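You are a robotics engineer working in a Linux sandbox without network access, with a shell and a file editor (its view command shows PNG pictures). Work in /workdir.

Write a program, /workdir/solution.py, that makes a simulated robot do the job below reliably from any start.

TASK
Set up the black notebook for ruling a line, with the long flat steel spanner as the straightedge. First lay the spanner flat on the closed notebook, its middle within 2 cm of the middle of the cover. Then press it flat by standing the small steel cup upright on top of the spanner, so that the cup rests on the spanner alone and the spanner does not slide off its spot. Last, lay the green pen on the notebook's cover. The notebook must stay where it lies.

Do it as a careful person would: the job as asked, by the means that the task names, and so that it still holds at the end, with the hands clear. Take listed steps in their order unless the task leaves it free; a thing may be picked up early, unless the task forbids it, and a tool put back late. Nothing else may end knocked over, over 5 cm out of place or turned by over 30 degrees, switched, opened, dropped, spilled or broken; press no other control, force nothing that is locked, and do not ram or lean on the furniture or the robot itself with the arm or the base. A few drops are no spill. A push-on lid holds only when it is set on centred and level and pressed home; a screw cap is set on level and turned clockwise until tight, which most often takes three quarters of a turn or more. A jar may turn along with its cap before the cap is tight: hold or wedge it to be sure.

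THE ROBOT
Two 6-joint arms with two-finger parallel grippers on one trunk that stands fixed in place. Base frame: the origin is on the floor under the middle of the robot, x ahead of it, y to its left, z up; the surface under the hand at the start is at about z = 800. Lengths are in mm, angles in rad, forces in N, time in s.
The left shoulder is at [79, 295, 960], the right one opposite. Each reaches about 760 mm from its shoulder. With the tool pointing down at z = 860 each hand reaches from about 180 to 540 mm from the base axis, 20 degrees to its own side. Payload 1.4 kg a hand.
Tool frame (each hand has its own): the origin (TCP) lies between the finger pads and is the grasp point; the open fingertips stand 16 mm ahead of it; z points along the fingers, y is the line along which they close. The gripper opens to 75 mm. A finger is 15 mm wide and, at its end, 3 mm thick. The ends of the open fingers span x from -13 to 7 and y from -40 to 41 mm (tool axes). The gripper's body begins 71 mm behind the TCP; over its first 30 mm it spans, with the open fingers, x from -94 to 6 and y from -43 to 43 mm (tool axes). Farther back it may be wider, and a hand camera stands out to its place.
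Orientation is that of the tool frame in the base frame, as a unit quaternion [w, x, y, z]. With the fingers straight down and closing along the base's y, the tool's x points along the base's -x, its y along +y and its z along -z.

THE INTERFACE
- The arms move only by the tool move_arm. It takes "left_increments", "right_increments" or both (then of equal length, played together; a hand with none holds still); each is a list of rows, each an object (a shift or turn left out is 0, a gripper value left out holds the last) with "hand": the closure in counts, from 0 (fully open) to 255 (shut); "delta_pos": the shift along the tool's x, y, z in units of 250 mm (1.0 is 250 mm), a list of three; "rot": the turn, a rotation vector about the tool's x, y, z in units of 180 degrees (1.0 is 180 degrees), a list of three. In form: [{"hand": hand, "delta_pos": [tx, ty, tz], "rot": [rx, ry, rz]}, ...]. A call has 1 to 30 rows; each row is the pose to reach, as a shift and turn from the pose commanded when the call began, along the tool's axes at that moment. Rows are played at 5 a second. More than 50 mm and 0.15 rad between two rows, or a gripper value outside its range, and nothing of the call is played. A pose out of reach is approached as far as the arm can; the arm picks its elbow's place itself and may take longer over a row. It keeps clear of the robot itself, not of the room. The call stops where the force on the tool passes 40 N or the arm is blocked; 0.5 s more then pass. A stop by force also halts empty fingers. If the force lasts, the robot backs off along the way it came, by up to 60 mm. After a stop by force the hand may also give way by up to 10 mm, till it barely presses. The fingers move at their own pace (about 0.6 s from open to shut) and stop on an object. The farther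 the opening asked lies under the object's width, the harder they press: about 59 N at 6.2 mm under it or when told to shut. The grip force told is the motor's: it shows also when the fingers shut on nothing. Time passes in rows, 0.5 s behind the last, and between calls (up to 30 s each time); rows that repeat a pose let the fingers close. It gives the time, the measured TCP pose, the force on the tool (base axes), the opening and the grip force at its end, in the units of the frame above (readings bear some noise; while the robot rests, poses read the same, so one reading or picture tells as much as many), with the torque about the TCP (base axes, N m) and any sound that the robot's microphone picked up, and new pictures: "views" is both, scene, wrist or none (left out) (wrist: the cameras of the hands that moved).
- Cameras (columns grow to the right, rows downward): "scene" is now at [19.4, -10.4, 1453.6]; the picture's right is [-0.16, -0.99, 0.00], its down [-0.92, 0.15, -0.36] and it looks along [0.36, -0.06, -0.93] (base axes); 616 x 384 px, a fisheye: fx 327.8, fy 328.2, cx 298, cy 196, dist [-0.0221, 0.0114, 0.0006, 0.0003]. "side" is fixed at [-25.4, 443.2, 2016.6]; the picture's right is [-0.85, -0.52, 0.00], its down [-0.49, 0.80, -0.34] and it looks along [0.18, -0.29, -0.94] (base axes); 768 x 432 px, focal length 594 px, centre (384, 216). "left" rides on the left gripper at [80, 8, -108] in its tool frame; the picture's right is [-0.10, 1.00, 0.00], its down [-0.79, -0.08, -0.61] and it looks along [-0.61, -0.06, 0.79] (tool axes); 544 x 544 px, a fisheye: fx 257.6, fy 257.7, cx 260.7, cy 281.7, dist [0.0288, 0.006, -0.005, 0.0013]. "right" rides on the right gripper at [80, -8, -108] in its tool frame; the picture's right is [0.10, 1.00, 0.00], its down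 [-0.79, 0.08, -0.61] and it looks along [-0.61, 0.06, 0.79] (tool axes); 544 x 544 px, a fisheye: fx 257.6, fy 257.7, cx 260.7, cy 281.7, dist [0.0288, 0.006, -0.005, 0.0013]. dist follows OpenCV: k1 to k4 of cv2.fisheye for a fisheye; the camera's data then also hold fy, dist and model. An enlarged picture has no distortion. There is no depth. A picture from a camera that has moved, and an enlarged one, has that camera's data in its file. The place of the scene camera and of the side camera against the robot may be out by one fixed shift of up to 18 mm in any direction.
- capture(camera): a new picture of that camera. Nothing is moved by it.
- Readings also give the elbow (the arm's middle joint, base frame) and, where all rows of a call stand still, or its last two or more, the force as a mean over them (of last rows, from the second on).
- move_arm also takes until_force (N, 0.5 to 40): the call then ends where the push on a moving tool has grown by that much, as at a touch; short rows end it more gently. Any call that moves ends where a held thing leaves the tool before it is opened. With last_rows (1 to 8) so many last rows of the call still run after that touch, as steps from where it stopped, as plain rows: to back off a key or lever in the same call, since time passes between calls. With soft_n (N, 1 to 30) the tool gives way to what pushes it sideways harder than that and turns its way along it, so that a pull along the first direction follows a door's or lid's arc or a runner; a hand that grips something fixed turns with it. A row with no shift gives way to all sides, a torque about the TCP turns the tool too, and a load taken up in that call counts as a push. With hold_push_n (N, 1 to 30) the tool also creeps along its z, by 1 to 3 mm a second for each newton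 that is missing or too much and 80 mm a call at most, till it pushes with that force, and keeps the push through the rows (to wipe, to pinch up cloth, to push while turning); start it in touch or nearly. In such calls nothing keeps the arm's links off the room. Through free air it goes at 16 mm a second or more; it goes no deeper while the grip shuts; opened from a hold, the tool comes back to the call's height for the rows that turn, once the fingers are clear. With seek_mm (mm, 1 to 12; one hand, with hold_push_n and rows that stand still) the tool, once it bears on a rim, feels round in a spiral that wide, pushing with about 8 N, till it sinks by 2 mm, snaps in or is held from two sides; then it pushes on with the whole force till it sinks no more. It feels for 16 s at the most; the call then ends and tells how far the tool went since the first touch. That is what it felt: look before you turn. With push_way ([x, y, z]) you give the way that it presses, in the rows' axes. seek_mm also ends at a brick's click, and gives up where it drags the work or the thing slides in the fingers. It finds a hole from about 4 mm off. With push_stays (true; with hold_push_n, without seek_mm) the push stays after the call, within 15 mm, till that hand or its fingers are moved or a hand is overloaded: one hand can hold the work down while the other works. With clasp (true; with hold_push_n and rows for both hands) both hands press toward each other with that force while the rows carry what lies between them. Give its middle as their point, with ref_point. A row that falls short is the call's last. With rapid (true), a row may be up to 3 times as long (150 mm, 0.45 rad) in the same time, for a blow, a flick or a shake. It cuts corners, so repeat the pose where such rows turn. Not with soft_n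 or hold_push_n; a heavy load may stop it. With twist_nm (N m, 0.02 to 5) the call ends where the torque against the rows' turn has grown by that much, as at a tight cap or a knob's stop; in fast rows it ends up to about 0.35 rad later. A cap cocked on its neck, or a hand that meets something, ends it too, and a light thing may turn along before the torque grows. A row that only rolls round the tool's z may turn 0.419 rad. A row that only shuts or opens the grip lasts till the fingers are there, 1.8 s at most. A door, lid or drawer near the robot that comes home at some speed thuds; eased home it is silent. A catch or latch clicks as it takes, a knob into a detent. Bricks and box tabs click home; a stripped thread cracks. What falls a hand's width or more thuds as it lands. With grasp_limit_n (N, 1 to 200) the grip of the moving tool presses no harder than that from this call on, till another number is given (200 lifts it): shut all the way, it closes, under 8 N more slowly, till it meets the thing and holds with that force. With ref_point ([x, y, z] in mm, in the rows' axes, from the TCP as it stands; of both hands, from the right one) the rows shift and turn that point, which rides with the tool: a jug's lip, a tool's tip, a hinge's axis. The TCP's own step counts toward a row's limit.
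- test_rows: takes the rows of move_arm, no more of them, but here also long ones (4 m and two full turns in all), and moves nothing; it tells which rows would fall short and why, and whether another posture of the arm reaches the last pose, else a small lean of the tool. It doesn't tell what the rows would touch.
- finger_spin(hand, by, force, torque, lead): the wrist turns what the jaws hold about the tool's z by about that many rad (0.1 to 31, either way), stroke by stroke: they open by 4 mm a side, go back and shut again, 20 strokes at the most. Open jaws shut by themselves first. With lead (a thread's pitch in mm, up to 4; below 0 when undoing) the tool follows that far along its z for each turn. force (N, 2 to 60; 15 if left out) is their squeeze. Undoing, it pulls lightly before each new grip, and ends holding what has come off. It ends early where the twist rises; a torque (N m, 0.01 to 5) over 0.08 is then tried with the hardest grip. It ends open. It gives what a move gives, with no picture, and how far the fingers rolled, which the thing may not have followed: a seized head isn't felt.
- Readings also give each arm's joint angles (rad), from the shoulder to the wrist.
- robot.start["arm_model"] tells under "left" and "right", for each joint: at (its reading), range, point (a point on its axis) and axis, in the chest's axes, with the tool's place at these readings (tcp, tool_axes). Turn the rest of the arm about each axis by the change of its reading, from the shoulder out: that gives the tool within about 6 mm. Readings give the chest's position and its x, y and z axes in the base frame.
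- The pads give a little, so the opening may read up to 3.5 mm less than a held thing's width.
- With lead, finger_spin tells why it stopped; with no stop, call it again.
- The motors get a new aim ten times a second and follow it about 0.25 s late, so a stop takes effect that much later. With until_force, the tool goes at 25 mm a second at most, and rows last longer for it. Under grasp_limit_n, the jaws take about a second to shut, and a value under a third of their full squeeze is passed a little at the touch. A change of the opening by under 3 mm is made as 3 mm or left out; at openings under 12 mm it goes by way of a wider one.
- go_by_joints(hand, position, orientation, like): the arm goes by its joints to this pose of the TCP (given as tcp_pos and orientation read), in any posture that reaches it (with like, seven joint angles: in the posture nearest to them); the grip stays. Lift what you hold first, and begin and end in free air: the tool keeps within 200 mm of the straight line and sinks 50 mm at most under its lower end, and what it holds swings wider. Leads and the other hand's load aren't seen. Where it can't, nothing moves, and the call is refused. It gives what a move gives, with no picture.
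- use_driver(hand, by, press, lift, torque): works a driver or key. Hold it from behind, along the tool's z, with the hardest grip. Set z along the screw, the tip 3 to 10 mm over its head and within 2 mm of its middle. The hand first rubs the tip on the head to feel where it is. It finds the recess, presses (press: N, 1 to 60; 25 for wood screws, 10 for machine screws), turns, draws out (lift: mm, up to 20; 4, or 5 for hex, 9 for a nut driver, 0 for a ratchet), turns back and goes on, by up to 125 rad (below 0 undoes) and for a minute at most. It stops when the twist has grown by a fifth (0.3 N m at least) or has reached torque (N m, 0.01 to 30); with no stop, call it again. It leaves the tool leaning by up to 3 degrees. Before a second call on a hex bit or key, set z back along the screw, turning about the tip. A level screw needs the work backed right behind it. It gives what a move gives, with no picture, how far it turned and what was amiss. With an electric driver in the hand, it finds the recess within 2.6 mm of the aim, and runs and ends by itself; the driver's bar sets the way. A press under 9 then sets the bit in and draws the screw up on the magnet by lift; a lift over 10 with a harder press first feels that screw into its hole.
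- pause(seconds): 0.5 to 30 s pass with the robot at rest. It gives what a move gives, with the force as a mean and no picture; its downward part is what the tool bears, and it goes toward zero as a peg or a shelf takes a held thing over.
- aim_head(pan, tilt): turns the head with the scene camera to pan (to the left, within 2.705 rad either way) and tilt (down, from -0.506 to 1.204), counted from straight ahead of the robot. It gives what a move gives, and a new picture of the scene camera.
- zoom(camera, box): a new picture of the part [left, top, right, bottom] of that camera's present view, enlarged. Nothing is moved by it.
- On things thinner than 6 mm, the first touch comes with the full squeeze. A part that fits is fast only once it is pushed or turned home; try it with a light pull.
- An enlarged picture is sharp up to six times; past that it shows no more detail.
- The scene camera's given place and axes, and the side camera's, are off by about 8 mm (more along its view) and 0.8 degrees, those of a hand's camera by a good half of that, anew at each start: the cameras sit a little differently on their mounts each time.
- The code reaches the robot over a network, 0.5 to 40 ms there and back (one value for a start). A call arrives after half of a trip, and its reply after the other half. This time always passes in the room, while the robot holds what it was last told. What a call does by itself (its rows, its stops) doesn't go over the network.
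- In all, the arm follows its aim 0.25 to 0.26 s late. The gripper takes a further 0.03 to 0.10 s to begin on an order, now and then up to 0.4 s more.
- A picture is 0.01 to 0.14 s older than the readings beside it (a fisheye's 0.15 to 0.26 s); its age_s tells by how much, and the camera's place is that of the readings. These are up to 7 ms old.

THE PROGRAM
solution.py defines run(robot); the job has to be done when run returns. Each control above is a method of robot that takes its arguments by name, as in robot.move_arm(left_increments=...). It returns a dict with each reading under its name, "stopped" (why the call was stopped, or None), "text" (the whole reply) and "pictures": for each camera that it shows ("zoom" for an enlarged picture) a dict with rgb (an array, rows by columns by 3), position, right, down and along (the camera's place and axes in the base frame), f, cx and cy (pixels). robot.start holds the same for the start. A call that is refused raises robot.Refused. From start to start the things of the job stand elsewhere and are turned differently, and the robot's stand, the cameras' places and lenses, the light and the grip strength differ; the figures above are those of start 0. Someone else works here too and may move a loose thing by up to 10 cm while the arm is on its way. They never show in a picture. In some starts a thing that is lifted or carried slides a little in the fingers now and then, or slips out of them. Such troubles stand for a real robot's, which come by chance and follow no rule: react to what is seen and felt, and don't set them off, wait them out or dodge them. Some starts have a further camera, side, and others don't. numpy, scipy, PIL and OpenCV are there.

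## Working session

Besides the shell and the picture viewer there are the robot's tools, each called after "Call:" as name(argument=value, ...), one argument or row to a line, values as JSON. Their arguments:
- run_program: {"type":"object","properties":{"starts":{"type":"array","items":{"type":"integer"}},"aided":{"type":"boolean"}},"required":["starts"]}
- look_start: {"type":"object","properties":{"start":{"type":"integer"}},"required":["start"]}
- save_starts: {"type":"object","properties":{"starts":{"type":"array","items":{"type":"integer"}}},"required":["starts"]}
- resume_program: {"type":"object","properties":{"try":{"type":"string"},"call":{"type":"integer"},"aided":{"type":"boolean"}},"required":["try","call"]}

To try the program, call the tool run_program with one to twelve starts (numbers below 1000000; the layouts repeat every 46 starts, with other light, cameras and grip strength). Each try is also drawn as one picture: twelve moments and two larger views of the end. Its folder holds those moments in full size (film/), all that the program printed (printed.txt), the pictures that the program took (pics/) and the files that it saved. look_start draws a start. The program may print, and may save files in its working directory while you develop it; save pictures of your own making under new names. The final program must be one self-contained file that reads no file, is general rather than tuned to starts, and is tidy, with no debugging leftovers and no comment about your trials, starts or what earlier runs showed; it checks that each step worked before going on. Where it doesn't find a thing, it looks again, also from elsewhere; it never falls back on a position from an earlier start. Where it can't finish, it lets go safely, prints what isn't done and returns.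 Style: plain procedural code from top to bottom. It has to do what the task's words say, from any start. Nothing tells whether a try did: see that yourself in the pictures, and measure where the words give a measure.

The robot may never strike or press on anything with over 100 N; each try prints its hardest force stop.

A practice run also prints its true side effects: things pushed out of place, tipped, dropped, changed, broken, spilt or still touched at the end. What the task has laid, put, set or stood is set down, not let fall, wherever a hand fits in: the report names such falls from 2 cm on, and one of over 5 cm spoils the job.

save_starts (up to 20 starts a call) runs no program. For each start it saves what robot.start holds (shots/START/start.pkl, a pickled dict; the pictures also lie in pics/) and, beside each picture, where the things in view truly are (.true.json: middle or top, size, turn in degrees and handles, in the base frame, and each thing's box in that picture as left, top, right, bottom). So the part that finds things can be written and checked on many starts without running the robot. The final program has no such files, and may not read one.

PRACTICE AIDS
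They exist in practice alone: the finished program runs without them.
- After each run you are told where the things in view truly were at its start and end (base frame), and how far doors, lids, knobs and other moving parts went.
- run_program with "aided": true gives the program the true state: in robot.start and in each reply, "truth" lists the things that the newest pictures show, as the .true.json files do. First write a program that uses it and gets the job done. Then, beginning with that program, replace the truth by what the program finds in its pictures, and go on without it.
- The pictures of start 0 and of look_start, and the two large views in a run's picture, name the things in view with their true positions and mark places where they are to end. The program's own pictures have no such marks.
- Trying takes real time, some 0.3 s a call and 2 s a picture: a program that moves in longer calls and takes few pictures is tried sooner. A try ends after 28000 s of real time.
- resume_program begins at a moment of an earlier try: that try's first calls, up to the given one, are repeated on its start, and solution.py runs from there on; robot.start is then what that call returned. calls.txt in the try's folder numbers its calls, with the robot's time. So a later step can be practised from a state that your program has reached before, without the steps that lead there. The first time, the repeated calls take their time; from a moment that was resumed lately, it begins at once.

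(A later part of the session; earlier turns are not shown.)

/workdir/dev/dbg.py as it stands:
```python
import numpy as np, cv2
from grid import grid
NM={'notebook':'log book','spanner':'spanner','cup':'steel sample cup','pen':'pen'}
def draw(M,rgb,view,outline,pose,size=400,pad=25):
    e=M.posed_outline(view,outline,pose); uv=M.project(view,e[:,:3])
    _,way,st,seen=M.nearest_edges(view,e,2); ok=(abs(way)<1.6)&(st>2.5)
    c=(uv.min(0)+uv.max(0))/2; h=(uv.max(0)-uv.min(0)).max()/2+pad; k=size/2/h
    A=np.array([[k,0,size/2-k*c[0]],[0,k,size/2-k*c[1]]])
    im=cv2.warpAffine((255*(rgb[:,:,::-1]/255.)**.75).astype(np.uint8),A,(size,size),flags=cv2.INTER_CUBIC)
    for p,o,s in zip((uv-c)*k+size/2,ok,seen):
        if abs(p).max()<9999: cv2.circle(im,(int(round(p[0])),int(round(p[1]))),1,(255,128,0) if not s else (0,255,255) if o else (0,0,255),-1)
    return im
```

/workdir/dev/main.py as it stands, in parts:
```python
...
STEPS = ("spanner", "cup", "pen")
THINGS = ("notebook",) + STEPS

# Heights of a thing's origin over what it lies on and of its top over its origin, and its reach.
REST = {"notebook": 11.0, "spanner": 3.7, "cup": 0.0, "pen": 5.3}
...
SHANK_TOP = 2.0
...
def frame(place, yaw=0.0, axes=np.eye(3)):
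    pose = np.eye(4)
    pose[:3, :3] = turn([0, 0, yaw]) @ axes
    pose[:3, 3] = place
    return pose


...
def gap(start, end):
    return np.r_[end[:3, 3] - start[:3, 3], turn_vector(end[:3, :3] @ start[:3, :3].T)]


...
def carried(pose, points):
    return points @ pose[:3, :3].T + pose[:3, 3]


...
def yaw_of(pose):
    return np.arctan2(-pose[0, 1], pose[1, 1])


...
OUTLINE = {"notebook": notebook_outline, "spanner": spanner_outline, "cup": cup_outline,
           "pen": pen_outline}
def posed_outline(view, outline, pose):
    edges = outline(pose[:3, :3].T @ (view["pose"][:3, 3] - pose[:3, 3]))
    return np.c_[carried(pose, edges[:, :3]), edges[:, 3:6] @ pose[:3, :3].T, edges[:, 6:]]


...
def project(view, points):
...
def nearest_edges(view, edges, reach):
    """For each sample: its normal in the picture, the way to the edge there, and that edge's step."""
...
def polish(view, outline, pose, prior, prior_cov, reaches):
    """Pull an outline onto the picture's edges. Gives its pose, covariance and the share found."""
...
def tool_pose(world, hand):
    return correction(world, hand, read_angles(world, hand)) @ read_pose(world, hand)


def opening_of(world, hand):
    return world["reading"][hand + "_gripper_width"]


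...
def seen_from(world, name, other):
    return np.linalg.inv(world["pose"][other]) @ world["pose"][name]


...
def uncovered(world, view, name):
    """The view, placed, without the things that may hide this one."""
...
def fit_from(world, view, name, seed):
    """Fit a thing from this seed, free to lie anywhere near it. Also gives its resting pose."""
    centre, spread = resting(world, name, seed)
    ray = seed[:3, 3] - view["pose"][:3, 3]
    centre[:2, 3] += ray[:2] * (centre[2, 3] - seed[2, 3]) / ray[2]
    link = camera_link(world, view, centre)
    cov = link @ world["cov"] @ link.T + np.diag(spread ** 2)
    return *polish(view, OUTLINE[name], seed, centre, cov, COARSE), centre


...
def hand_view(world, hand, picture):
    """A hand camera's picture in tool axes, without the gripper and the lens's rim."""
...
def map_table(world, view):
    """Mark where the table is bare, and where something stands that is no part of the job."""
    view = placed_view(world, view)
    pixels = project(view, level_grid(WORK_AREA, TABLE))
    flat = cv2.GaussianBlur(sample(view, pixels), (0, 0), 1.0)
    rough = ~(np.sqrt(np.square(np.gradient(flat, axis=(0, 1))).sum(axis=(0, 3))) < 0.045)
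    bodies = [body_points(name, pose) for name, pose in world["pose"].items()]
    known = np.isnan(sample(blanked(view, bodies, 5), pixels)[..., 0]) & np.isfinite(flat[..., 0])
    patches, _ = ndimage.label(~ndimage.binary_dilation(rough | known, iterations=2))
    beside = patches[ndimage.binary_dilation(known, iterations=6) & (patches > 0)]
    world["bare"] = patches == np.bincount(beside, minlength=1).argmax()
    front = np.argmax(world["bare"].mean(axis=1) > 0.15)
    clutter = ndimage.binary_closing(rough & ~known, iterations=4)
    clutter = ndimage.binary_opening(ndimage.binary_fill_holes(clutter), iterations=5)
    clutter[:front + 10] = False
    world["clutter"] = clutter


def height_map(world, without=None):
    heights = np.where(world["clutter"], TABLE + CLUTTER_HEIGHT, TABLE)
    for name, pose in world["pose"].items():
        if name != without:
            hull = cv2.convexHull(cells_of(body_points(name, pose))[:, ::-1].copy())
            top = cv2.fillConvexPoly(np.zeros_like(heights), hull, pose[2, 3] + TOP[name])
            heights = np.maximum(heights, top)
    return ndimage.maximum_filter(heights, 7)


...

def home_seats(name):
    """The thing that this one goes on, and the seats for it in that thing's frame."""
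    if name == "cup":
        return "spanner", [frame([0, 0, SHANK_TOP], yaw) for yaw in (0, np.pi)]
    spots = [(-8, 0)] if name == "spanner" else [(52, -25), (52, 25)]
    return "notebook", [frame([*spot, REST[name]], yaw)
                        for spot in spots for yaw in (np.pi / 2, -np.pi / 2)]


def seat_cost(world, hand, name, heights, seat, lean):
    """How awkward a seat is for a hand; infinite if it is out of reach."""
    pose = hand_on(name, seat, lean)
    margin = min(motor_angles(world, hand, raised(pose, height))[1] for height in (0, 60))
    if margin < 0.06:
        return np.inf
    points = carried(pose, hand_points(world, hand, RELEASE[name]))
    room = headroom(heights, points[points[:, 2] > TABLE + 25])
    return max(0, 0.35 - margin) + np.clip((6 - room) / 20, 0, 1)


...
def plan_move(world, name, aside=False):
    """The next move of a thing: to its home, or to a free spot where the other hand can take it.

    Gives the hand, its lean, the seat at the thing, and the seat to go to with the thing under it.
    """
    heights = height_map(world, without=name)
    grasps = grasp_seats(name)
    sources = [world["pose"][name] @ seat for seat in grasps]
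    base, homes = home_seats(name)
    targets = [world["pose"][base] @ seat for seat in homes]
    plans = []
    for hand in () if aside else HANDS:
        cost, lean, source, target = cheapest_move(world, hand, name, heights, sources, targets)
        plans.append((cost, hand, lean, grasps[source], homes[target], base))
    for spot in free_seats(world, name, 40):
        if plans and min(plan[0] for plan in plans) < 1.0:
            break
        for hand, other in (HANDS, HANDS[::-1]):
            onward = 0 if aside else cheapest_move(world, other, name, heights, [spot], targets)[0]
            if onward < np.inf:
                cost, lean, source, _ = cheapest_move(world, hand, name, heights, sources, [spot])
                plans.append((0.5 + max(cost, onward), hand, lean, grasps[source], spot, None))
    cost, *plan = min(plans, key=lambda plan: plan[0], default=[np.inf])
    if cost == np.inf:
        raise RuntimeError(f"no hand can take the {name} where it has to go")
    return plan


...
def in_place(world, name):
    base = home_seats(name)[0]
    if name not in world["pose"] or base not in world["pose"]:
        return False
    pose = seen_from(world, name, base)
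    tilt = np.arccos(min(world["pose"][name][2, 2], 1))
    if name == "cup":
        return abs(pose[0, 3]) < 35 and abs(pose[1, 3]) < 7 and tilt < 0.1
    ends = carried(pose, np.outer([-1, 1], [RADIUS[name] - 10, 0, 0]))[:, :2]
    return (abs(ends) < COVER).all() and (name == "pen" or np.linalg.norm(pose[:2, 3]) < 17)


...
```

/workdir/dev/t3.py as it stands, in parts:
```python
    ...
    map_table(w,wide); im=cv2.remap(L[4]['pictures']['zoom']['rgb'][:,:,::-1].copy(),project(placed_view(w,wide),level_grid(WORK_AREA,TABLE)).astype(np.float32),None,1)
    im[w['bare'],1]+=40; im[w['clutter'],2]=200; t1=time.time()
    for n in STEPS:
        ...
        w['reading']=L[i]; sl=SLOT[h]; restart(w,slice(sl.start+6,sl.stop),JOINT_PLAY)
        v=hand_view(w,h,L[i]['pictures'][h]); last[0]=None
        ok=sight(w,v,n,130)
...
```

View /workdir/dev/g2.png

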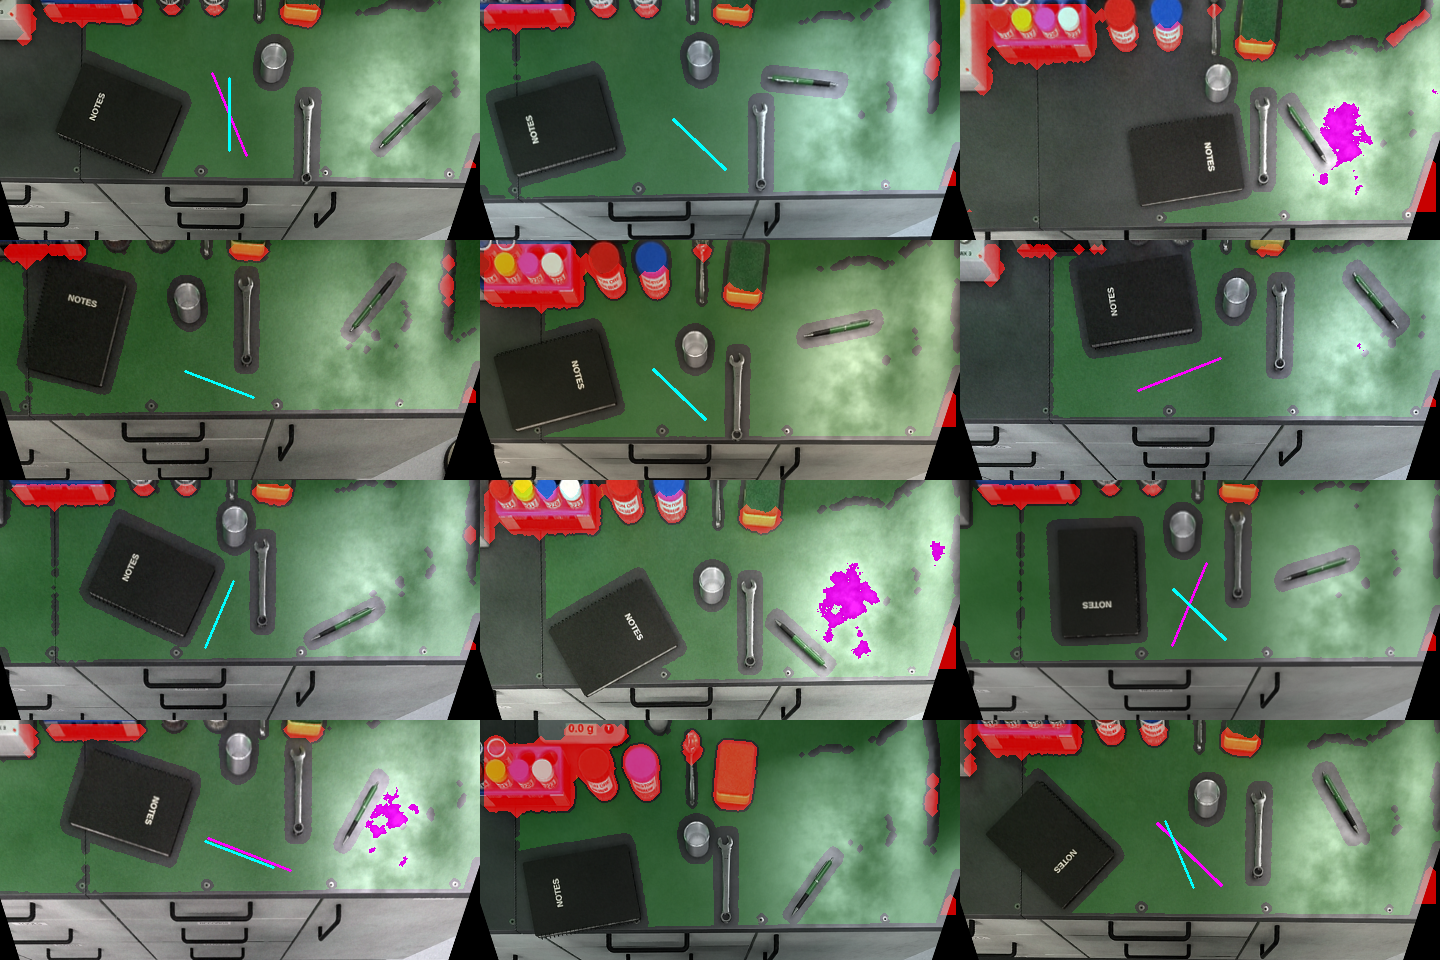

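```bash
cd /workdir/dev && python - <<'EOF'
s=open('main.py').read()
a=s.index('    patches, _ = ndimage.label'); b=s.index('def height_map')
s=s[:a]+'''    patches, _ = ndimage.label(~ndimage.binary_dilation(rough | known, iterations=2))
    smooth = (np.bincount(patches.ravel())[patches] > 2500) & (patches > 0)
    beside = patches[ndimage.binary_dilation(known, iterations=6) & smooth]
    front = np.argmax((patches == np.bincount(beside, minlength=1).argmax()).sum(axis=1) > 40)
    world["bare"] = smooth
    world["clutter"] = ndimage.binary_opening(
        ~ndimage.binary_dilation(smooth | known, iterations=2), iterations=4, border_value=1)
    world["bare"][:front], world["clutter"][:front + 15] = False, False


'''+s[b:]
a=s.index('def home_seats'); b=s.index('def seat_cost')
s=s[:a]+'''def home_seats(world, name):
    """The seats for a thing, in the frame of the thing that it goes on.

    The spanner lies a little off the middle, away from the arms, to leave the hand room for the pen.
    """
    if name == "cup":
        return [frame([0, 0, SHANK_TOP], yaw) for yaw in (0, np.pi)]
    if name == "spanner":
        shoulder = np.r_[world["model"]["left"]["point"][0], 1]
        spots = [(-8 * np.sign(np.linalg.solve(world["pose"]["notebook"], shoulder)[0]), 0)]
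    else:
        side = -np.sign(seen_from(world, "spanner", "notebook")[0, 3])
        spots = [(52 * side, along) for along in (-25, 25)]
    return [frame([*spot, REST[name]], yaw) for spot in spots for yaw in (np.pi / 2, -np.pi / 2)]


'''+s[b:]
s=s.replace('base, homes = home_seats(name)','base, homes = GOES_ON[name], home_seats(world, name)').replace('base = home_seats(name)[0]','base = GOES_ON[name]')
s=s.replace('THINGS = ("notebook",) + STEPS\n','THINGS = ("notebook",) + STEPS\nGOES_ON = {"spanner": "notebook", "cup": "spanner", "pen": "notebook"}\n')
s=s.replace('''    cov = link @ world["cov"] @ link.T + np.diag(spread ** 2)
    return *polish''','''    cov = 4 * link @ world["cov"] @ link.T + np.diag(spread ** 2)
    return *polish''')
open('main.py','w').write(s)
s=open('t3.py').read()
s=s.replace("im[w['bare'],1]+=40","im[w['bare'],1]|=64")
s=s.replace("v=hand_view(w,h","w['cov'][sl.start:sl.start+6,sl.start:sl.start+6]+=np.eye(6)*.008**2;v=hand_view(w,h")
open('t3.py','w').write(s)
EOF
python t3.py | grep -v '^   ' | cut -d'[' -f2-
cat > tail.py <<'EOF'


# ================================================================ development only
import pickle as _pk, sys as _sys, traceback as _tb
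_NM={'notebook':'log book','spanner':'spanner','cup':'steel sample cup','pen':'pen'}
_OFF={'notebook':[-3.5,0,-4.5],'cup':[0,0,20.],'spanner':[0,1.3,0],'pen':[0,0,0]}
_G={'n':0,'world':None,'log':[],'truth':{},'depth':0,'shots':[]}
_out=open('trace.txt','w')
np.set_printoptions(suppress=True,linewidth=200,precision=1)
def _p(*a): print('  '*_G['depth']+'#%d'%_G['n'],*a,file=_out,flush=True)
_D=np.array([1,1,1,57.3,57.3,57.3])
class _R:
    def __init__(s,r): s.r=r; s.start=r.start; s.Refused=r.Refused
    def __getattr__(s,k):
        def f(**a):
            r=getattr(s.r,k)(**a); _G['n']+=1
            if r.get('truth'): _G['truth']={t['name']:t for t in r['truth']}
            if r.get('pictures'): _G['rgb']=list(r['pictures'].values())[-1]['rgb']; _G['pics']=_G.get('pics',0)+1
            if r.get('stopped') or r.get('sound') or 'heard' in r.get('text','') or 'sound' in r.get('text',''): _p('!!',r.get('stopped'),[l for l in r['text'].split('\n') if not l.startswith(('left_','right_','chest','head'))])
            return r
        return f
def _wrap(name,before=None,after=None):
    f=globals()[name]
    def g(*a,**k):
        if before: _p(name,before(*a,**k))
        _G['depth']+=bool(before)
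        try: r=f(*a,**k)
        except RuntimeError as e:
            if not getattr(e,'told',0): _p('RAISE',e); e.told=1
            raise
        finally: _G['depth']-=bool(before)
        if after:
            t=after(r,*a,**k)
            if t: _p(name,'->',t)
        return r
    globals()[name]=g
def _shot(view,name,pose,tag):
    e=posed_outline(view,OUTLINE[name],pose); _,_,st,seen=nearest_edges(view,e,2)
    _G['shots'].append((_G['n'],tag,project(view,e[:,:3]).astype(np.float32),np.where(seen,st,-1).astype(np.float32)))
def _terr(w,n):
    t=_G['truth'].get(_NM[n])
    if not t or n not in w['pose']: return ''
    p=w['pose'][n]
    return 'err%s truth%s yaw %s tilt %s'%(carried(p,np.array(_OFF[n]))-t['centre'],t['centre'],t.get('yaw'),t.get('tilt'))
def _take(r,w,v,n,fit):
    _G['share']=fit[2]; _shot(v,n,fit[0],'%s %.2f'%(n,fit[2]))
def _sight(r,w,v,n,reach):
    if not r and reach: _shot(uncovered(w,v,n),n,w['pose'][n],n+' MISS')
    if r or reach: return '%s %s %s %s %s'%(v['camera'],n,'%.2f'%_G['share'] if r else 'MISS',gap(np.eye(4),w['pose'][n]@frame([0,0,0],-yaw_of(w['pose'][n])))[:5]*_D[:5],_terr(w,n))
def _grip(r,w,v):
    n,g=w['held'][v['camera']]; sh=polish(v,OUTLINE[n],g,g,np.eye(6)*1e-9,(2,))[2]; _shot(v,n,g,'grip %.2f'%sh)
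    t=_G['truth'].get(_NM[n]); P=tool_pose(w,v['camera'])@g
    return '%s %.2f pos%s up%s w %.1f %s'%(r,sh,g[:3,3],g[:3,2]*57.3,opening_of(w,v['camera']),'err%s truth%s tilt %s'%(carried(P,np.array(_OFF[n]))-t['centre'],t['centre'],t.get('tilt')) if t else '')
def _st(w,h,goal): return 'miss%s F%s t=%s'%(gap(goal,tool_pose(w,h))*_D,np.array(w['reading'][h+'_wrist_force']),w['reading']['time'])
_wrap('take_in',after=_take); _wrap('sight',after=_sight); _wrap('find_grip',after=_grip)
_wrap('find_mount',after=lambda r,w,h,p:'%s %.2f %s'%(h,w['mount_share'][h],w['mount'][h][:3,3]))
_wrap('survey',lambda r,w:'t=%s'%w['reading']['time'])
_wrap('plan_move',after=lambda r,w,n,aside=False:'%s %s lean %.2f grasp yaw %.2f seat %s %.2f on %s'%(n,r[0],r[1],yaw_of(w['pose'][n]@r[2]),r[3][:3,3],yaw_of(r[3]),r[4]))
_wrap('pick_up',lambda r,w,h,n,*a:n); _wrap('set_down',lambda r,w,h,s,b:b); _wrap('release',lambda r,w,h:h); _wrap('get_clear',lambda r,w,h:h)
_wrap('go',after=lambda res,r,w,h,g,*a:'%s %s %s'%(h,g[:3,3],_st(w,h,g)))
_wrap('lower',after=lambda res,r,w,h,g,fl:'%s floor %s %s'%(res,fl,_st(w,h,g)))
_wrap('shift_tool',after=lambda res,r,w,h,c:'. %s at %s F%s'%(c[:3],tool_pose(w,h)[:3,3],np.array(w['reading'][h+'_wrist_force'])))
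_wrap('set_fingers',after=lambda res,r,w,h,o,**k:'%.0f: %s %sN'%(o,opening_of(w,h),w['reading'][h+'_finger_force']))
_wrap('in_place',after=lambda res,w,n:'%s %s %s'%(n,res,n in w['pose'] and GOES_ON[n] in w['pose'] and seen_from(w,n,GOES_ON[n])[:3,3]))
_wrap('look',after=lambda res,r,w,h,n:h in w['held'] and n and 'held rel %s'%((np.linalg.inv(w['pose'][n])@tool_pose(w,h)@w['held'][h][1])[:3,2:].T*[[57.3],[1]]).ravel())
_run=run
def run(robot):
    try: _run(_R(robot))
    finally:
        _pk.dump(_G['shots'],open('shots.pkl','wb')); _p('END pictures',_G.get('pics'))
EOF
cat > build.sh <<'EOF'
cd /workdir/dev; cat main.py tail.py > ../solution.py
EOF
sh build.sh; cat ../runs/007_start12/calls.txt | head -8 | cut -c1-150; ls ../runs/007_start12/pics | grep png
```

```text
r 0.15 None] [r 0.25 spa] [r 0.15 None] 1.8s || not 0.98 || cup 0.83 || pen 0.90 || spa 0.95 4.2
l 0.35 not] [l 0.45 spa] [r 0.15 None] 1.7s || not 0.93 || cup 0.97 || pen 0.84 || spa 0.97 4.1
r 0.15 not] [r 0.25 spa] [r 0.15 not] 1.2s || not 0.96 || cup 0.96 || pen 1.00 || spa 0.97 3.7
l 0.45 not] [l 0.55 spa] [r 0.15 None] 2.1s || not 0.68 || cup 0.91 || pen 0.84 || spa 0.99 6.2
l 0.15 not] [l 0.15 spa] [r 0.15 None] 0.8s || not 0.98 || cup 0.98 || pen 0.96 || spa 0.97 3.1
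r 0.15 None] [r 0.35 spa] [none] 12.1s || not 0.90 || cup 0.83 || pen 0.97 || spa 1.00 15.2
l 0.45 not] [l 0.55 spa] [r 0.45 not] 1.9s || not 0.79 || cup 0.86 || pen 0.97 || spa 0.98 5.0
l 0.25 not] [r 0.25 spa] [r 0.15 None] 0.8s || not 0.83 || cup 0.96 || pen 0.95 || spa 0.92 3.1
r 0.25 None] [r 0.55 spa] [r 0.15 None] 2.2s || not 0.96 || cup 1.00 || pen 0.99 || spa 0.99 4.5
r 0.25 None] [r 0.55 spa] [r 0.15 None] 2.3s || not 0.92 || cup 0.96 || pen 1.00 || spa 0.98 4.4
l 0.15 not] [l 0.15 spa] [l 0.45 not] 0.5s || not 0.77 || cup 0.82 || pen 1.00 || spa 0.95 3.5
r 0.15 None] [r 0.25 spa] [r 0.15 None] 1.5s || not 0.96 || cup 0.87 || pen 1.00 || spa 0.98 3.6
1 3.5 s move_arm
2 5.7 s move_arm
3 6.9 s aim_head
4 6.9 s zoom
5 7.0 s zoom
6 7.0 s zoom
7 7.0 s zoom
8 7.0 s zoom
000_left.png
000_right.png
000_scene.png
000_side.png
004_scene.png
005_zoom.png
006_zoom.png
007_zoom.png
008_zoom.png
009_zoom.png
010_left.png
011_left.png
014_right.png
015_right.png
```

Call:
run_program(
  starts=[5],
  aided=true,
)

```text
start 5: the program ran to its end; ended at 779 s after 666 calls; force stops 0; side effects: none; picture: runs/008_start5/film.png
truly, at the start (base frame, mm): spanner middle [358.0, -31.0, 804.0], turned 0.0 degrees; log book middle [332.0, 253.0, 806.0], turned 10.0 degrees; steel sample cup middle [427.0, 25.0, 820.0], turned 2.0 degrees; pen middle [342.0, -202.0, 805.0], turned 144.0 degrees; jar lid middle [543.0, 125.0, 859.0], turned -90.0 degrees; jar lid middle [543.0, 210.0, 859.0], turned -90.0 degrees; limestone jar middle [543.0, 125.0, 831.0], turned -90.0 degrees; iron ore jar middle [543.0, 210.0, 831.0], turned -90.0 degrees; vial cap middle [529.0, 302.0, 865.0], turned -90.0 degrees; rejected sample vial middle [529.0, 302.0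, 835.0], turned -90.0 degrees; vial cap middle [529.0, 344.0, 865.0], turned -90.0 degrees; dosed sample vial middle [529.0, 344.0, 835.0], turned -90.0 degrees; sponge middle [558.0, -50.0, 816.0]; cup drawer middle [437.0, 144.0, 662.0], slid to 0.0 (shut 0.0, open 400.0); vial cap middle [529.0, 386.0, 865.0], turned -90.0 degrees; sample spoon middle [578.0, 35.0, 807.0], turned 0.0 degrees
truly, at the end (base frame, mm): spanner middle [347.0, 256.0, 817.0], turned -80.0 degrees; log book middle [334.0, 253.0, 806.0], turned 9.0 degrees; steel sample cup middle [349.0, 254.0, 839.0], turned -80.0 degrees; pen middle [289.0, 231.0, 818.0], turned 99.0 degrees; vial cap middle [529.0, 428.0, 865.0], turned -90.0 degrees; vial cap middle [529.0, 386.0, 865.0], turned -90.0 degrees; sample vial middle [529.0, 428.0, 835.0], turned -90.0 degrees; vial cap middle [529.0, 344.0, 865.0], turned -90.0 degrees; sample vial middle [529.0, 386.0, 835.0], turned -90.0 degrees; dosed sample vial middle [529.0, 344.0, 835.0], turned -90.0 degrees; vial cap middle [529.0, 302.0, 865.0], turned -90.0 degrees; rear mixer button middle [579.0, 526.0, 856.0], slid to -0.0 (shut 0.0, open 4.0); blank vial middle [571.0, 428.0, 835.0], turned -90.0 degrees; small vial rack middle [550.0, 365.0, 821.0], turned -90.0 degrees; front mixer button middle [579.0, 574.0, 856.0], slid to -0.0 (shut 0.0, open 4.0); blank vial middle [571.0, 386.0, 835.0], turned -90.0 degrees
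truly, parts that move: cup drawer slides from 0 (shut) to 400 (open) mm: 0 at the start, 0 to 0 on the way, 0 at the end; rear mixer button slides from 0 (shut) to 4 (open) mm: -0 at the start, -0 to -0 on the way, -0 at the end; bench scale tare button slides from 0 (shut) to 2 (open) mm: -0 at the start, -0 to -0 on the way, -0 at the end; record drawer slides from 0 (shut) to 400 (open) mm: 0 at the start, 0 to 0 on the way, 0 at the end; front mixer button slides from 0 (shut) to 4 (open) mm: -0 at the start, -0 to -0 on the way, -0 at the end; oven door turns from 0 (shut) to 110 (open) degrees: 0 at the start, 0 to 0 on the way, 0 at the end; oven switch turns from 0 (shut) to 60 (open) degrees: 0 at the start, 0 to 0 on the way, 0 at the end; flux cupboard door turns from 0 (shut) to 110 (open) degrees: 0 at the start, 0 to 0 on the way, 0 at the end
the spanner slipped out of the fingers
the spanner is not seen from the left hand
the left hand does not come to rest over its goal
the spanner slipped out of the fingers
row 1 steps farther than a row can; nothing moved
the left hand does not come to rest over its goal
the pen is not seen between the fingers
The job is done.
```

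```bash
cd /workdir/runs/008_start5; grep -v shift_tool trace.txt | cut -c1-190 | head -120
```

```text
#0 find_mount -> left 0.97 [  78.5    7.6 -110.9]
#0 find_mount -> right 0.86 [  77.5  -12.6 -102.5]
#0 survey t=0.0
  #1 go -> left [ 250.  480. 1000.] miss[-1.3 -2.1 -2.6  0.1  0.1 -0.1] F[-3.  -3.7 -2.3] t=3.2
  #2 go -> right [ 250. -480. 1000.] miss[ 0.1  2.   3.8  0.1  0.2 -0.1] F[-3.2  3.7 -2.8] t=6.0
  #5 sight -> head notebook 0.90 [322.9 255.2 811.    0.1   0.2] err[-12.5   1.6   0.5] truth[332.0, 253.0, 806.0] yaw 10.0 tilt 0
  #6 sight -> head cup 0.91 [416.   26.  800.    0.1   0.1] err[-11.   1.  -0.] truth[427.0, 25.0, 820.0] yaw 2.0 tilt 0
  #7 sight -> head spanner 0.97 [349.3 -31.7 803.6   0.    0.2] err[-8.7  0.6 -0.4] truth[358.0, -31.0, 804.0] yaw 0.0 tilt 1
  #8 sight -> head pen 1.00 [ 334.7 -204.3  805.3    0.     0.1] err[-7.3 -2.3  0.3] truth[342.0, -202.0, 805.0] yaw 144.0 tilt 0
#8 in_place -> cup False [67.9 57.1 -3.4]
#8 plan_move -> spanner left lean 0.15 grasp yaw -0.00 seat [8.  0.  3.7] -1.57 on notebook
#8 pick_up spanner
  #9 set_fingers -> 75: 74.9 0.1N
  #10 go -> left [318.8   1.8 941.7] miss[ 2.   2.4  6.3 -0.7 -0.1  0.2] F[-5.8  7.3 -3.2] t=13.9
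  #11 sight -> left spanner 0.96 [349.  -39.2 803.6   0.    0.2] err[-9.  -6.9 -0.4] truth[358.0, -31.0, 804.0] yaw 0.0 tilt 1
  #11 sight -> left notebook 0.83 [318.3 249.5 811.   -0.1   0.1] err[-17.2  -4.1   0.5] truth[332.0, 253.0, 806.0] yaw 10.0 tilt 0
  #11 sight -> left cup 0.97 [411.9  23.4 800.1  -0.    0. ] err[-15.1  -1.6   0.1] truth[427.0, 25.0, 820.0] yaw 2.0 tilt 0
  #11 sight -> left pen 0.97 [ 330.9 -206.8  805.2    0.     0. ] err[-11.1  -4.8   0.2] truth[342.0, -202.0, 805.0] yaw 144.0 tilt 0
  #12 set_fingers -> 36: 36.0 0.0N
  #14 go -> left [342.9 -34.3 842.7] miss[ 1.   0.1 -0.6  0.2 -0.4  0.1] F[-3.2  3.8  1.1] t=18.0
  #15 sight -> left spanner 1.00 [343.5 -34.  803.6   0.    0.2] err[-14.5  -1.7  -0.4] truth[358.0, -31.0, 804.0] yaw 0.0 tilt 1
  #15 sight -> left pen 0.95 [ 330.3 -206.2  805.3    0.     0. ] err[-11.7  -4.2   0.3] truth[342.0, -202.0, 805.0] yaw 144.0 tilt 0
  #28 lower -> True floor -15 miss[-1.1 -0.1  0.8  0.1  0.2  0.1] F[-3.1  3.9  1.2] t=28.5
  #29 sight -> left spanner 1.00 [343.  -33.4 803.5   0.1   0.2] err[-15.   -1.1  -0.5] truth[358.0, -31.0, 804.0] yaw 0.0 tilt 1
  #29 sight -> left pen 0.92 [ 329.5 -205.7  805.3    0.     0. ] err[-12.5  -3.7   0.3] truth[342.0, -202.0, 805.0] yaw 144.0 tilt 0
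  #30 set_fingers -> 0: 12.5 38.1N
  #37 go -> left [342.7 -35.2 842.9] miss[-0.4  2.9 -1.8  0.2  0.1  0.2] F[-5.3  3.5 -2.7] t=36.8
  #38 find_grip -> True 1.00 pos[ 1.6  0.1 14.3] up[ -8.1  -0.  -56.7] w 12.5 err[-14.7  -0.9   0.9] truth[357.0, -32.0, 827.0] tilt 1
  #38 sight -> left cup 0.85 [410.2  24.3 800.1  -0.1   0. ] err[-16.8  -0.7   0.1] truth[427.0, 25.0, 820.0] yaw 2.0 tilt 0
  #38 sight -> left pen 0.93 [ 329.4 -205.7  805.3    0.     0. ] err[-12.6  -3.7   0.3] truth[342.0, -202.0, 805.0] yaw 144.0 tilt 0
#38 set_down notebook
  #39 go -> left [341.  -34.2 876.7] miss[-0.6  0.3 -2.   0.1  0.1  0. ] F[-1.5  3.2 -3.3] t=38.7
  #40 go -> left [322.9 253.4 876.7] miss[ 1.8 -3.   3.4 -0.7 -0.6  0. ] F[ 4.8 -1.3 -0.8] t=43.5
  #42 go -> left [322.9 253.4 855.1] miss[-1.2 -0.3 -0.8 -0.1  0.2 -0.3] F[-2.  -1.2  0.6] t=45.1
  #43 find_grip -> True 1.00 pos[ 1.7 -0.  14.1] up[ -8.3  -0.1 -56.7] w 12.5 err[-12.9   2.1  -1.2] truth[336.0, 251.0, 842.0] tilt 0
  #43 sight -> left notebook 0.72 [319.1 256.6 811.    0.    0. ] err[-9.5  4.3  0.5] truth[332.0, 253.0, 806.0] yaw 10.0 tilt 0
  #43 look -> held rel [ 0.3 -0.  57.3 -4.3  4.6 31.4]
  #46 go -> left [311.3 254.7 854.9] miss[-0.3  0.4  0.6  0.   0.2  0.1] F[ 5.7  0.7 -0.9] t=58.5
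  #47 find_grip -> True 1.00 pos[ 1.7 -0.1 13.9] up[ -8.5  -0.1 -56.7] w 12.5 err[-10.    2.1   0.2] truth[319.0, 253.0, 841.0] tilt 1
  #47 sight -> left notebook 0.85 [331.9 254.3 811.    0.    0. ] err[-3.5  0.6  0.5] truth[332.0, 253.0, 806.0] yaw 10.0 tilt 0
  #47 look -> held rel [ -0.3   0.4  57.3 -18.6   4.   32.8]
  #48 !! stopped in row 3 (left hand): the held thing left the tool; the commanded pose is now the measured one ['time: 60.8', "left joints allow a turn about the tool's z of: [4.014, -0.175
  #48 RAISE the spanner slipped out of the fingers
#48 get_clear left
  #49 set_fingers -> 30: 30.0 0.1N
  #54 go -> left [311.3 253.3 913.8] miss[-0.9 -0.7 -0.5  0.   0.2 -0.2] F[-1.3  1.  -2. ] t=65.7
#54 get_clear right
#54 survey t=65.7
  #55 go -> left [ 250.  480. 1000.] miss[ 0.1  3.   3.7 -0.1 -0.6  0.5] F[-3.5 -4.3 -3.9] t=68.9
  #57 sight -> head notebook 0.92 [321.4 256.2 810.8  -0.    0. ] err[-14.    2.6   0.3] truth[332.0, 253.0, 806.0] yaw 10.0 tilt 0
  #58 sight -> head cup 0.94 [415.4  28.7 800.1  -0.    0. ] err[-11.5   3.7   0.1] truth[427.0, 25.0, 820.0] yaw 2.0 tilt 0
  #59 sight -> head spanner 1.00 [305.1 256.3 814.6   0.5   0.9] err[-13.2   3.1  -2.4] truth[317.0, 253.0, 817.0] yaw 98.0 tilt 1
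  #60 sight -> head pen 0.97 [ 334.1 -201.1  805.3    0.     0. ] err[-7.9  0.9  0.3] truth[342.0, -202.0, 805.0] yaw 144.0 tilt 0
#60 in_place -> cup False [-241.1  -77.5  -10.8]
#60 plan_move -> spanner left lean 0.15 grasp yaw -1.43 seat [8.  0.  3.7] -1.57 on notebook
#60 pick_up spanner
  #61 set_fingers -> 75: 74.6 0.0N
  #62 go -> left [260.6 265.1 952.7] miss[ 0.1 -1.2  1.5  0.2 -0.4  0.6] F[-0.1  1.2  3.3] t=75.1
  #63 sight -> left spanner 1.00 [304.9 256.6 815.    0.3   0.8] err[-13.4   3.4  -2. ] truth[317.0, 253.0, 817.0] yaw 98.0 tilt 1
  #64 set_fingers -> 36: 35.6 0.1N
  #65 go -> left [304.7 257.7 858.3] miss[ 0.1  0.2  0.2 -0.1 -0.  -0.1] F[-1.4 -1.2  2.8] t=79.0
  #66 go -> left [304.7 257.7 854.1] miss[ 0.3 -0.2 -0.3  0.  -0.  -0.1] F[-2.9 -0.4  0.6] t=79.8
  #67 sight -> left spanner MISS [304.9 256.6 815.    0.3   0.8] err[-42.4  10.4  -2. ] truth[346.0, 246.0, 817.0] yaw 98.0 tilt 1
  #67 RAISE the spanner is not seen from the left hand
#67 get_clear left
  #68 set_fingers -> 50: 49.5 0.0N
  #73 go -> left [304.4 257.2 908.7] miss[ 0.5  0.  -0.3  0.1 -0.2  0.1] F[ 0.5 -0.2 -1.9] t=86.5
#73 get_clear right
#73 survey t=86.5
  #74 go -> left [ 250.  480. 1000.] miss[ 2.2 -2.5  5.1 -0.2 -1.  -0.7] F[ 0.  -0.5 -0.2] t=90.4
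  #76 sight -> head notebook 0.89 [321.7 256.7 810.8  -0.1   0. ] err[-13.8   3.1   0.3] truth[332.0, 253.0, 806.0] yaw 10.0 tilt 0
  #77 sight -> head cup 0.93 [415.6  29.1 800.1  -0.    0.1] err[-11.4   4.2   0.1] truth[427.0, 25.0, 820.0] yaw 2.0 tilt 0
  #78 sight -> head spanner 1.00 [334.6 249.9 814.6   0.2   1. ] err[-12.7   3.7  -2.4] truth[346.0, 246.0, 817.0] yaw 98.0 tilt 1
  #79 sight -> head pen 1.00 [ 334.1 -200.7  805.2    0.     0. ] err[-7.9  1.3  0.2] truth[342.0, -202.0, 805.0] yaw 144.0 tilt 0
#79 in_place -> cup False [-230.3  -48.4  -12.3]
#79 plan_move -> spanner left lean 0.15 grasp yaw -1.43 seat [8.  0.  3.7] -1.57 on notebook
#79 pick_up spanner
  #80 set_fingers -> 75: 74.6 0.0N
  #81 go -> left [290.1 258.9 952.6] miss[ 0.6  4.6 -0.3  0.5 -0.1  1.1] F[-0.9  2.   1. ] t=96.4
  #82 sight -> left spanner 0.98 [334.3 249.8 815.1  -0.    0.9] err[-13.    3.7  -1.9] truth[346.0, 246.0, 817.0] yaw 98.0 tilt 1
  #83 set_fingers -> 36: 36.0 0.0N
  #84 go -> left [334.1 250.9 858.9] miss[ 2.   1.1  3.6 -0.1 -0.5 -0.1] F[-1.8  0.1  2.6] t=100.6
  #85 go -> left [334.1 250.9 854.1] miss[-0.4  0.5 -0.7  0.1  0.1 -0.2] F[1.2 0.1 1. ] t=101.3
  #86 sight -> left spanner 1.00 [334.6 249.4 815.5  -0.3   0.9] err[-12.7   3.3  -1.5] truth[346.0, 246.0, 817.0] yaw 98.0 tilt 1
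  #97 lower -> True floor -15 miss[-0.2  0.3  1.5  0.1  0.2  0.2] F[-3.6  0.7  2.9] t=110.3
  #98 sight -> left spanner 0.95 [334.6 249.4 815.6  -0.4   0.9] err[-12.7   4.2  -1.4] truth[346.0, 245.0, 817.0] yaw 98.0 tilt 1
  #99 set_fingers -> 0: 12.5 34.8N
  #106 go -> left [333.9 250.3 855.7] miss[-0.7 -0.4  0.5 -0.2 -0.   0. ] F[ 1.3  0.3 -2.7] t=119.0
  #107 find_grip -> True 0.95 pos[ 1.7  0.  14.7] up[ -9.8   0.  -56.4] w 12.5 err[-13.1   4.4   0.4] truth[345.0, 245.0, 841.0] tilt 1
#107 set_down notebook
  #109 go -> left [329.9 258.9 855.2] miss[-2.   0.8 -1.4  0.3  0.1 -0.1] F[-0.3 -0.4 -1.5] t=121.4
  #110 find_grip -> True 0.99 pos[ 1.9  0.  13.4] up[-10.5   0.  -56.3] w 12.5 err[-12.3   4.9   1.3] truth[339.0, 254.0, 839.0] tilt 2
  #110 sight -> left notebook 0.68 [317.5 255.6 811.1   0.1   0. ] err[-11.1   3.2   0.6] truth[332.0, 253.0, 806.0] yaw 10.0 tilt 0
  #110 look -> held rel [-0.3  0.7 57.3 -9.6 -0.4 28.1]
  #113 go -> left [309.8 253.5 854.3] miss[-0.7  0.5 -0.4  0.1  0.2  0.5] F[ 4.4 -0.1 -1.6] t=134.9
  #114 find_grip -> True 1.00 pos[ 1.9  0.1 12.3] up[ -9.9   0.1 -56.4] w 12.5 err[-11.5   1.2   1.7] truth[322.0, 254.0, 840.0] tilt 3
  #114 sight -> left notebook 0.82 [330.2 255.6 810.9  -0.1  -0. ] err[-5.2  1.9  0.4] truth[332.0, 253.0, 806.0] yaw 10.0 tilt 0
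  #114 look -> held rel [ -0.8  -1.2  57.3 -17.6   3.   33.7]
  #117 go -> left [338.  257.3 853.1] miss[ 0.1 -1.2 -0.1 -0.2  0.2 -0.6] F[-5.3  1.5 -0.7] t=147.8
  #118 find_grip -> True 0.98 pos[ 1.9  0.2 12.1] up[-10.3   0.1 -56.4] w 12.5 err[-10.3   3.9   4.4] truth[347.0, 252.0, 836.0] tilt 2
  #118 sight -> left notebook 0.72 [318.9 253.2 811.1   0.1   0. ] err[-9.7  0.8  0.6] truth[332.0, 253.0, 806.0] yaw 10.0 tilt 0
  #118 look -> held rel [ -1.   -0.2  57.3 -16.7   2.4  25.4]
  #120 go -> left [311.3 251.5 853.1] miss[-1.8  1.  -0.2  0.1  0.3  0.4] F[-2.2  2.  -2.2] t=160.8
  #121 find_grip -> True 1.00 pos[ 1.9  0.1 11.9] up[-10.1   0.1 -56.4] w 12.5 err[-11.2  -0.6   1.3] truth[322.0, 254.0, 840.0] tilt 3
  #121 sight -> left notebook 0.85 [326.9 251.2 811.    0.1  -0. ] err[-8.5 -2.5  0.5] truth[332.0, 253.0, 806.0] yaw 10.0 tilt 0
  #121 look -> held rel [ -0.1  -0.1  57.3 -15.6   4.   31.7]
  #124 go -> left [334.6 252.9 852.7] miss[ 1.3 -1.7 -0.4 -0.   0.1 -0.3] F[ 5.4 -1.4 -1.5] t=173.1
  #125 find_grip -> True 0.94 pos[ 1.8  0.2 12. ] up[-10.3   0.1 -56.4] w 12.5 err[-11.6   0.2   2. ] truth[346.0, 251.0, 838.0] tilt 2
  #125 sight -> left notebook 0.75 [315.8 248.1 811.    0.   -0. ] err[-12.7  -4.3   0.5] truth[332.0, 253.0, 806.0] yaw 10.0 tilt 0
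  #125 look -> held rel [ -1.1   0.2  57.3 -15.9   3.   26.6]
  #125 RAISE the left hand does not come to rest over its goal
#125 get_clear left
  #125 set_down None
    #126 go -> left [334.3 249.7 857.4] miss[-1.3 -1.  -0.9  0.1  0.1  0.2] F[ 4.1 -0.8 -3. ] t=175.9
    #127 find_grip -> True 0.96 pos[ 1.8  0.2 12.2] up[-10.1   0.1 -56.4] w 12.5 err[-14.7  -2.7   0.4] truth[347.0, 251.0, 844.0] tilt 2
    #142 lower -> True floor -25 miss[ 1.  -0.1  1.  -0.  -0.1  0.1] F[-1.5  0.6  2.2] t=187.8
    #143 find_grip -> True 0.98 pos[ 1.8  0.3 11.9] up[-10.9   0.2 -56.2] w 12.5 err[-14.6  -2.   -0.2] truth[349.0, 251.0, 817.0] tilt 1
    #143 release left
      #144 set_fingers -> 20: 19.5 0.0N
      #145 set_fingers -> 34: 34.6 0.1N
```

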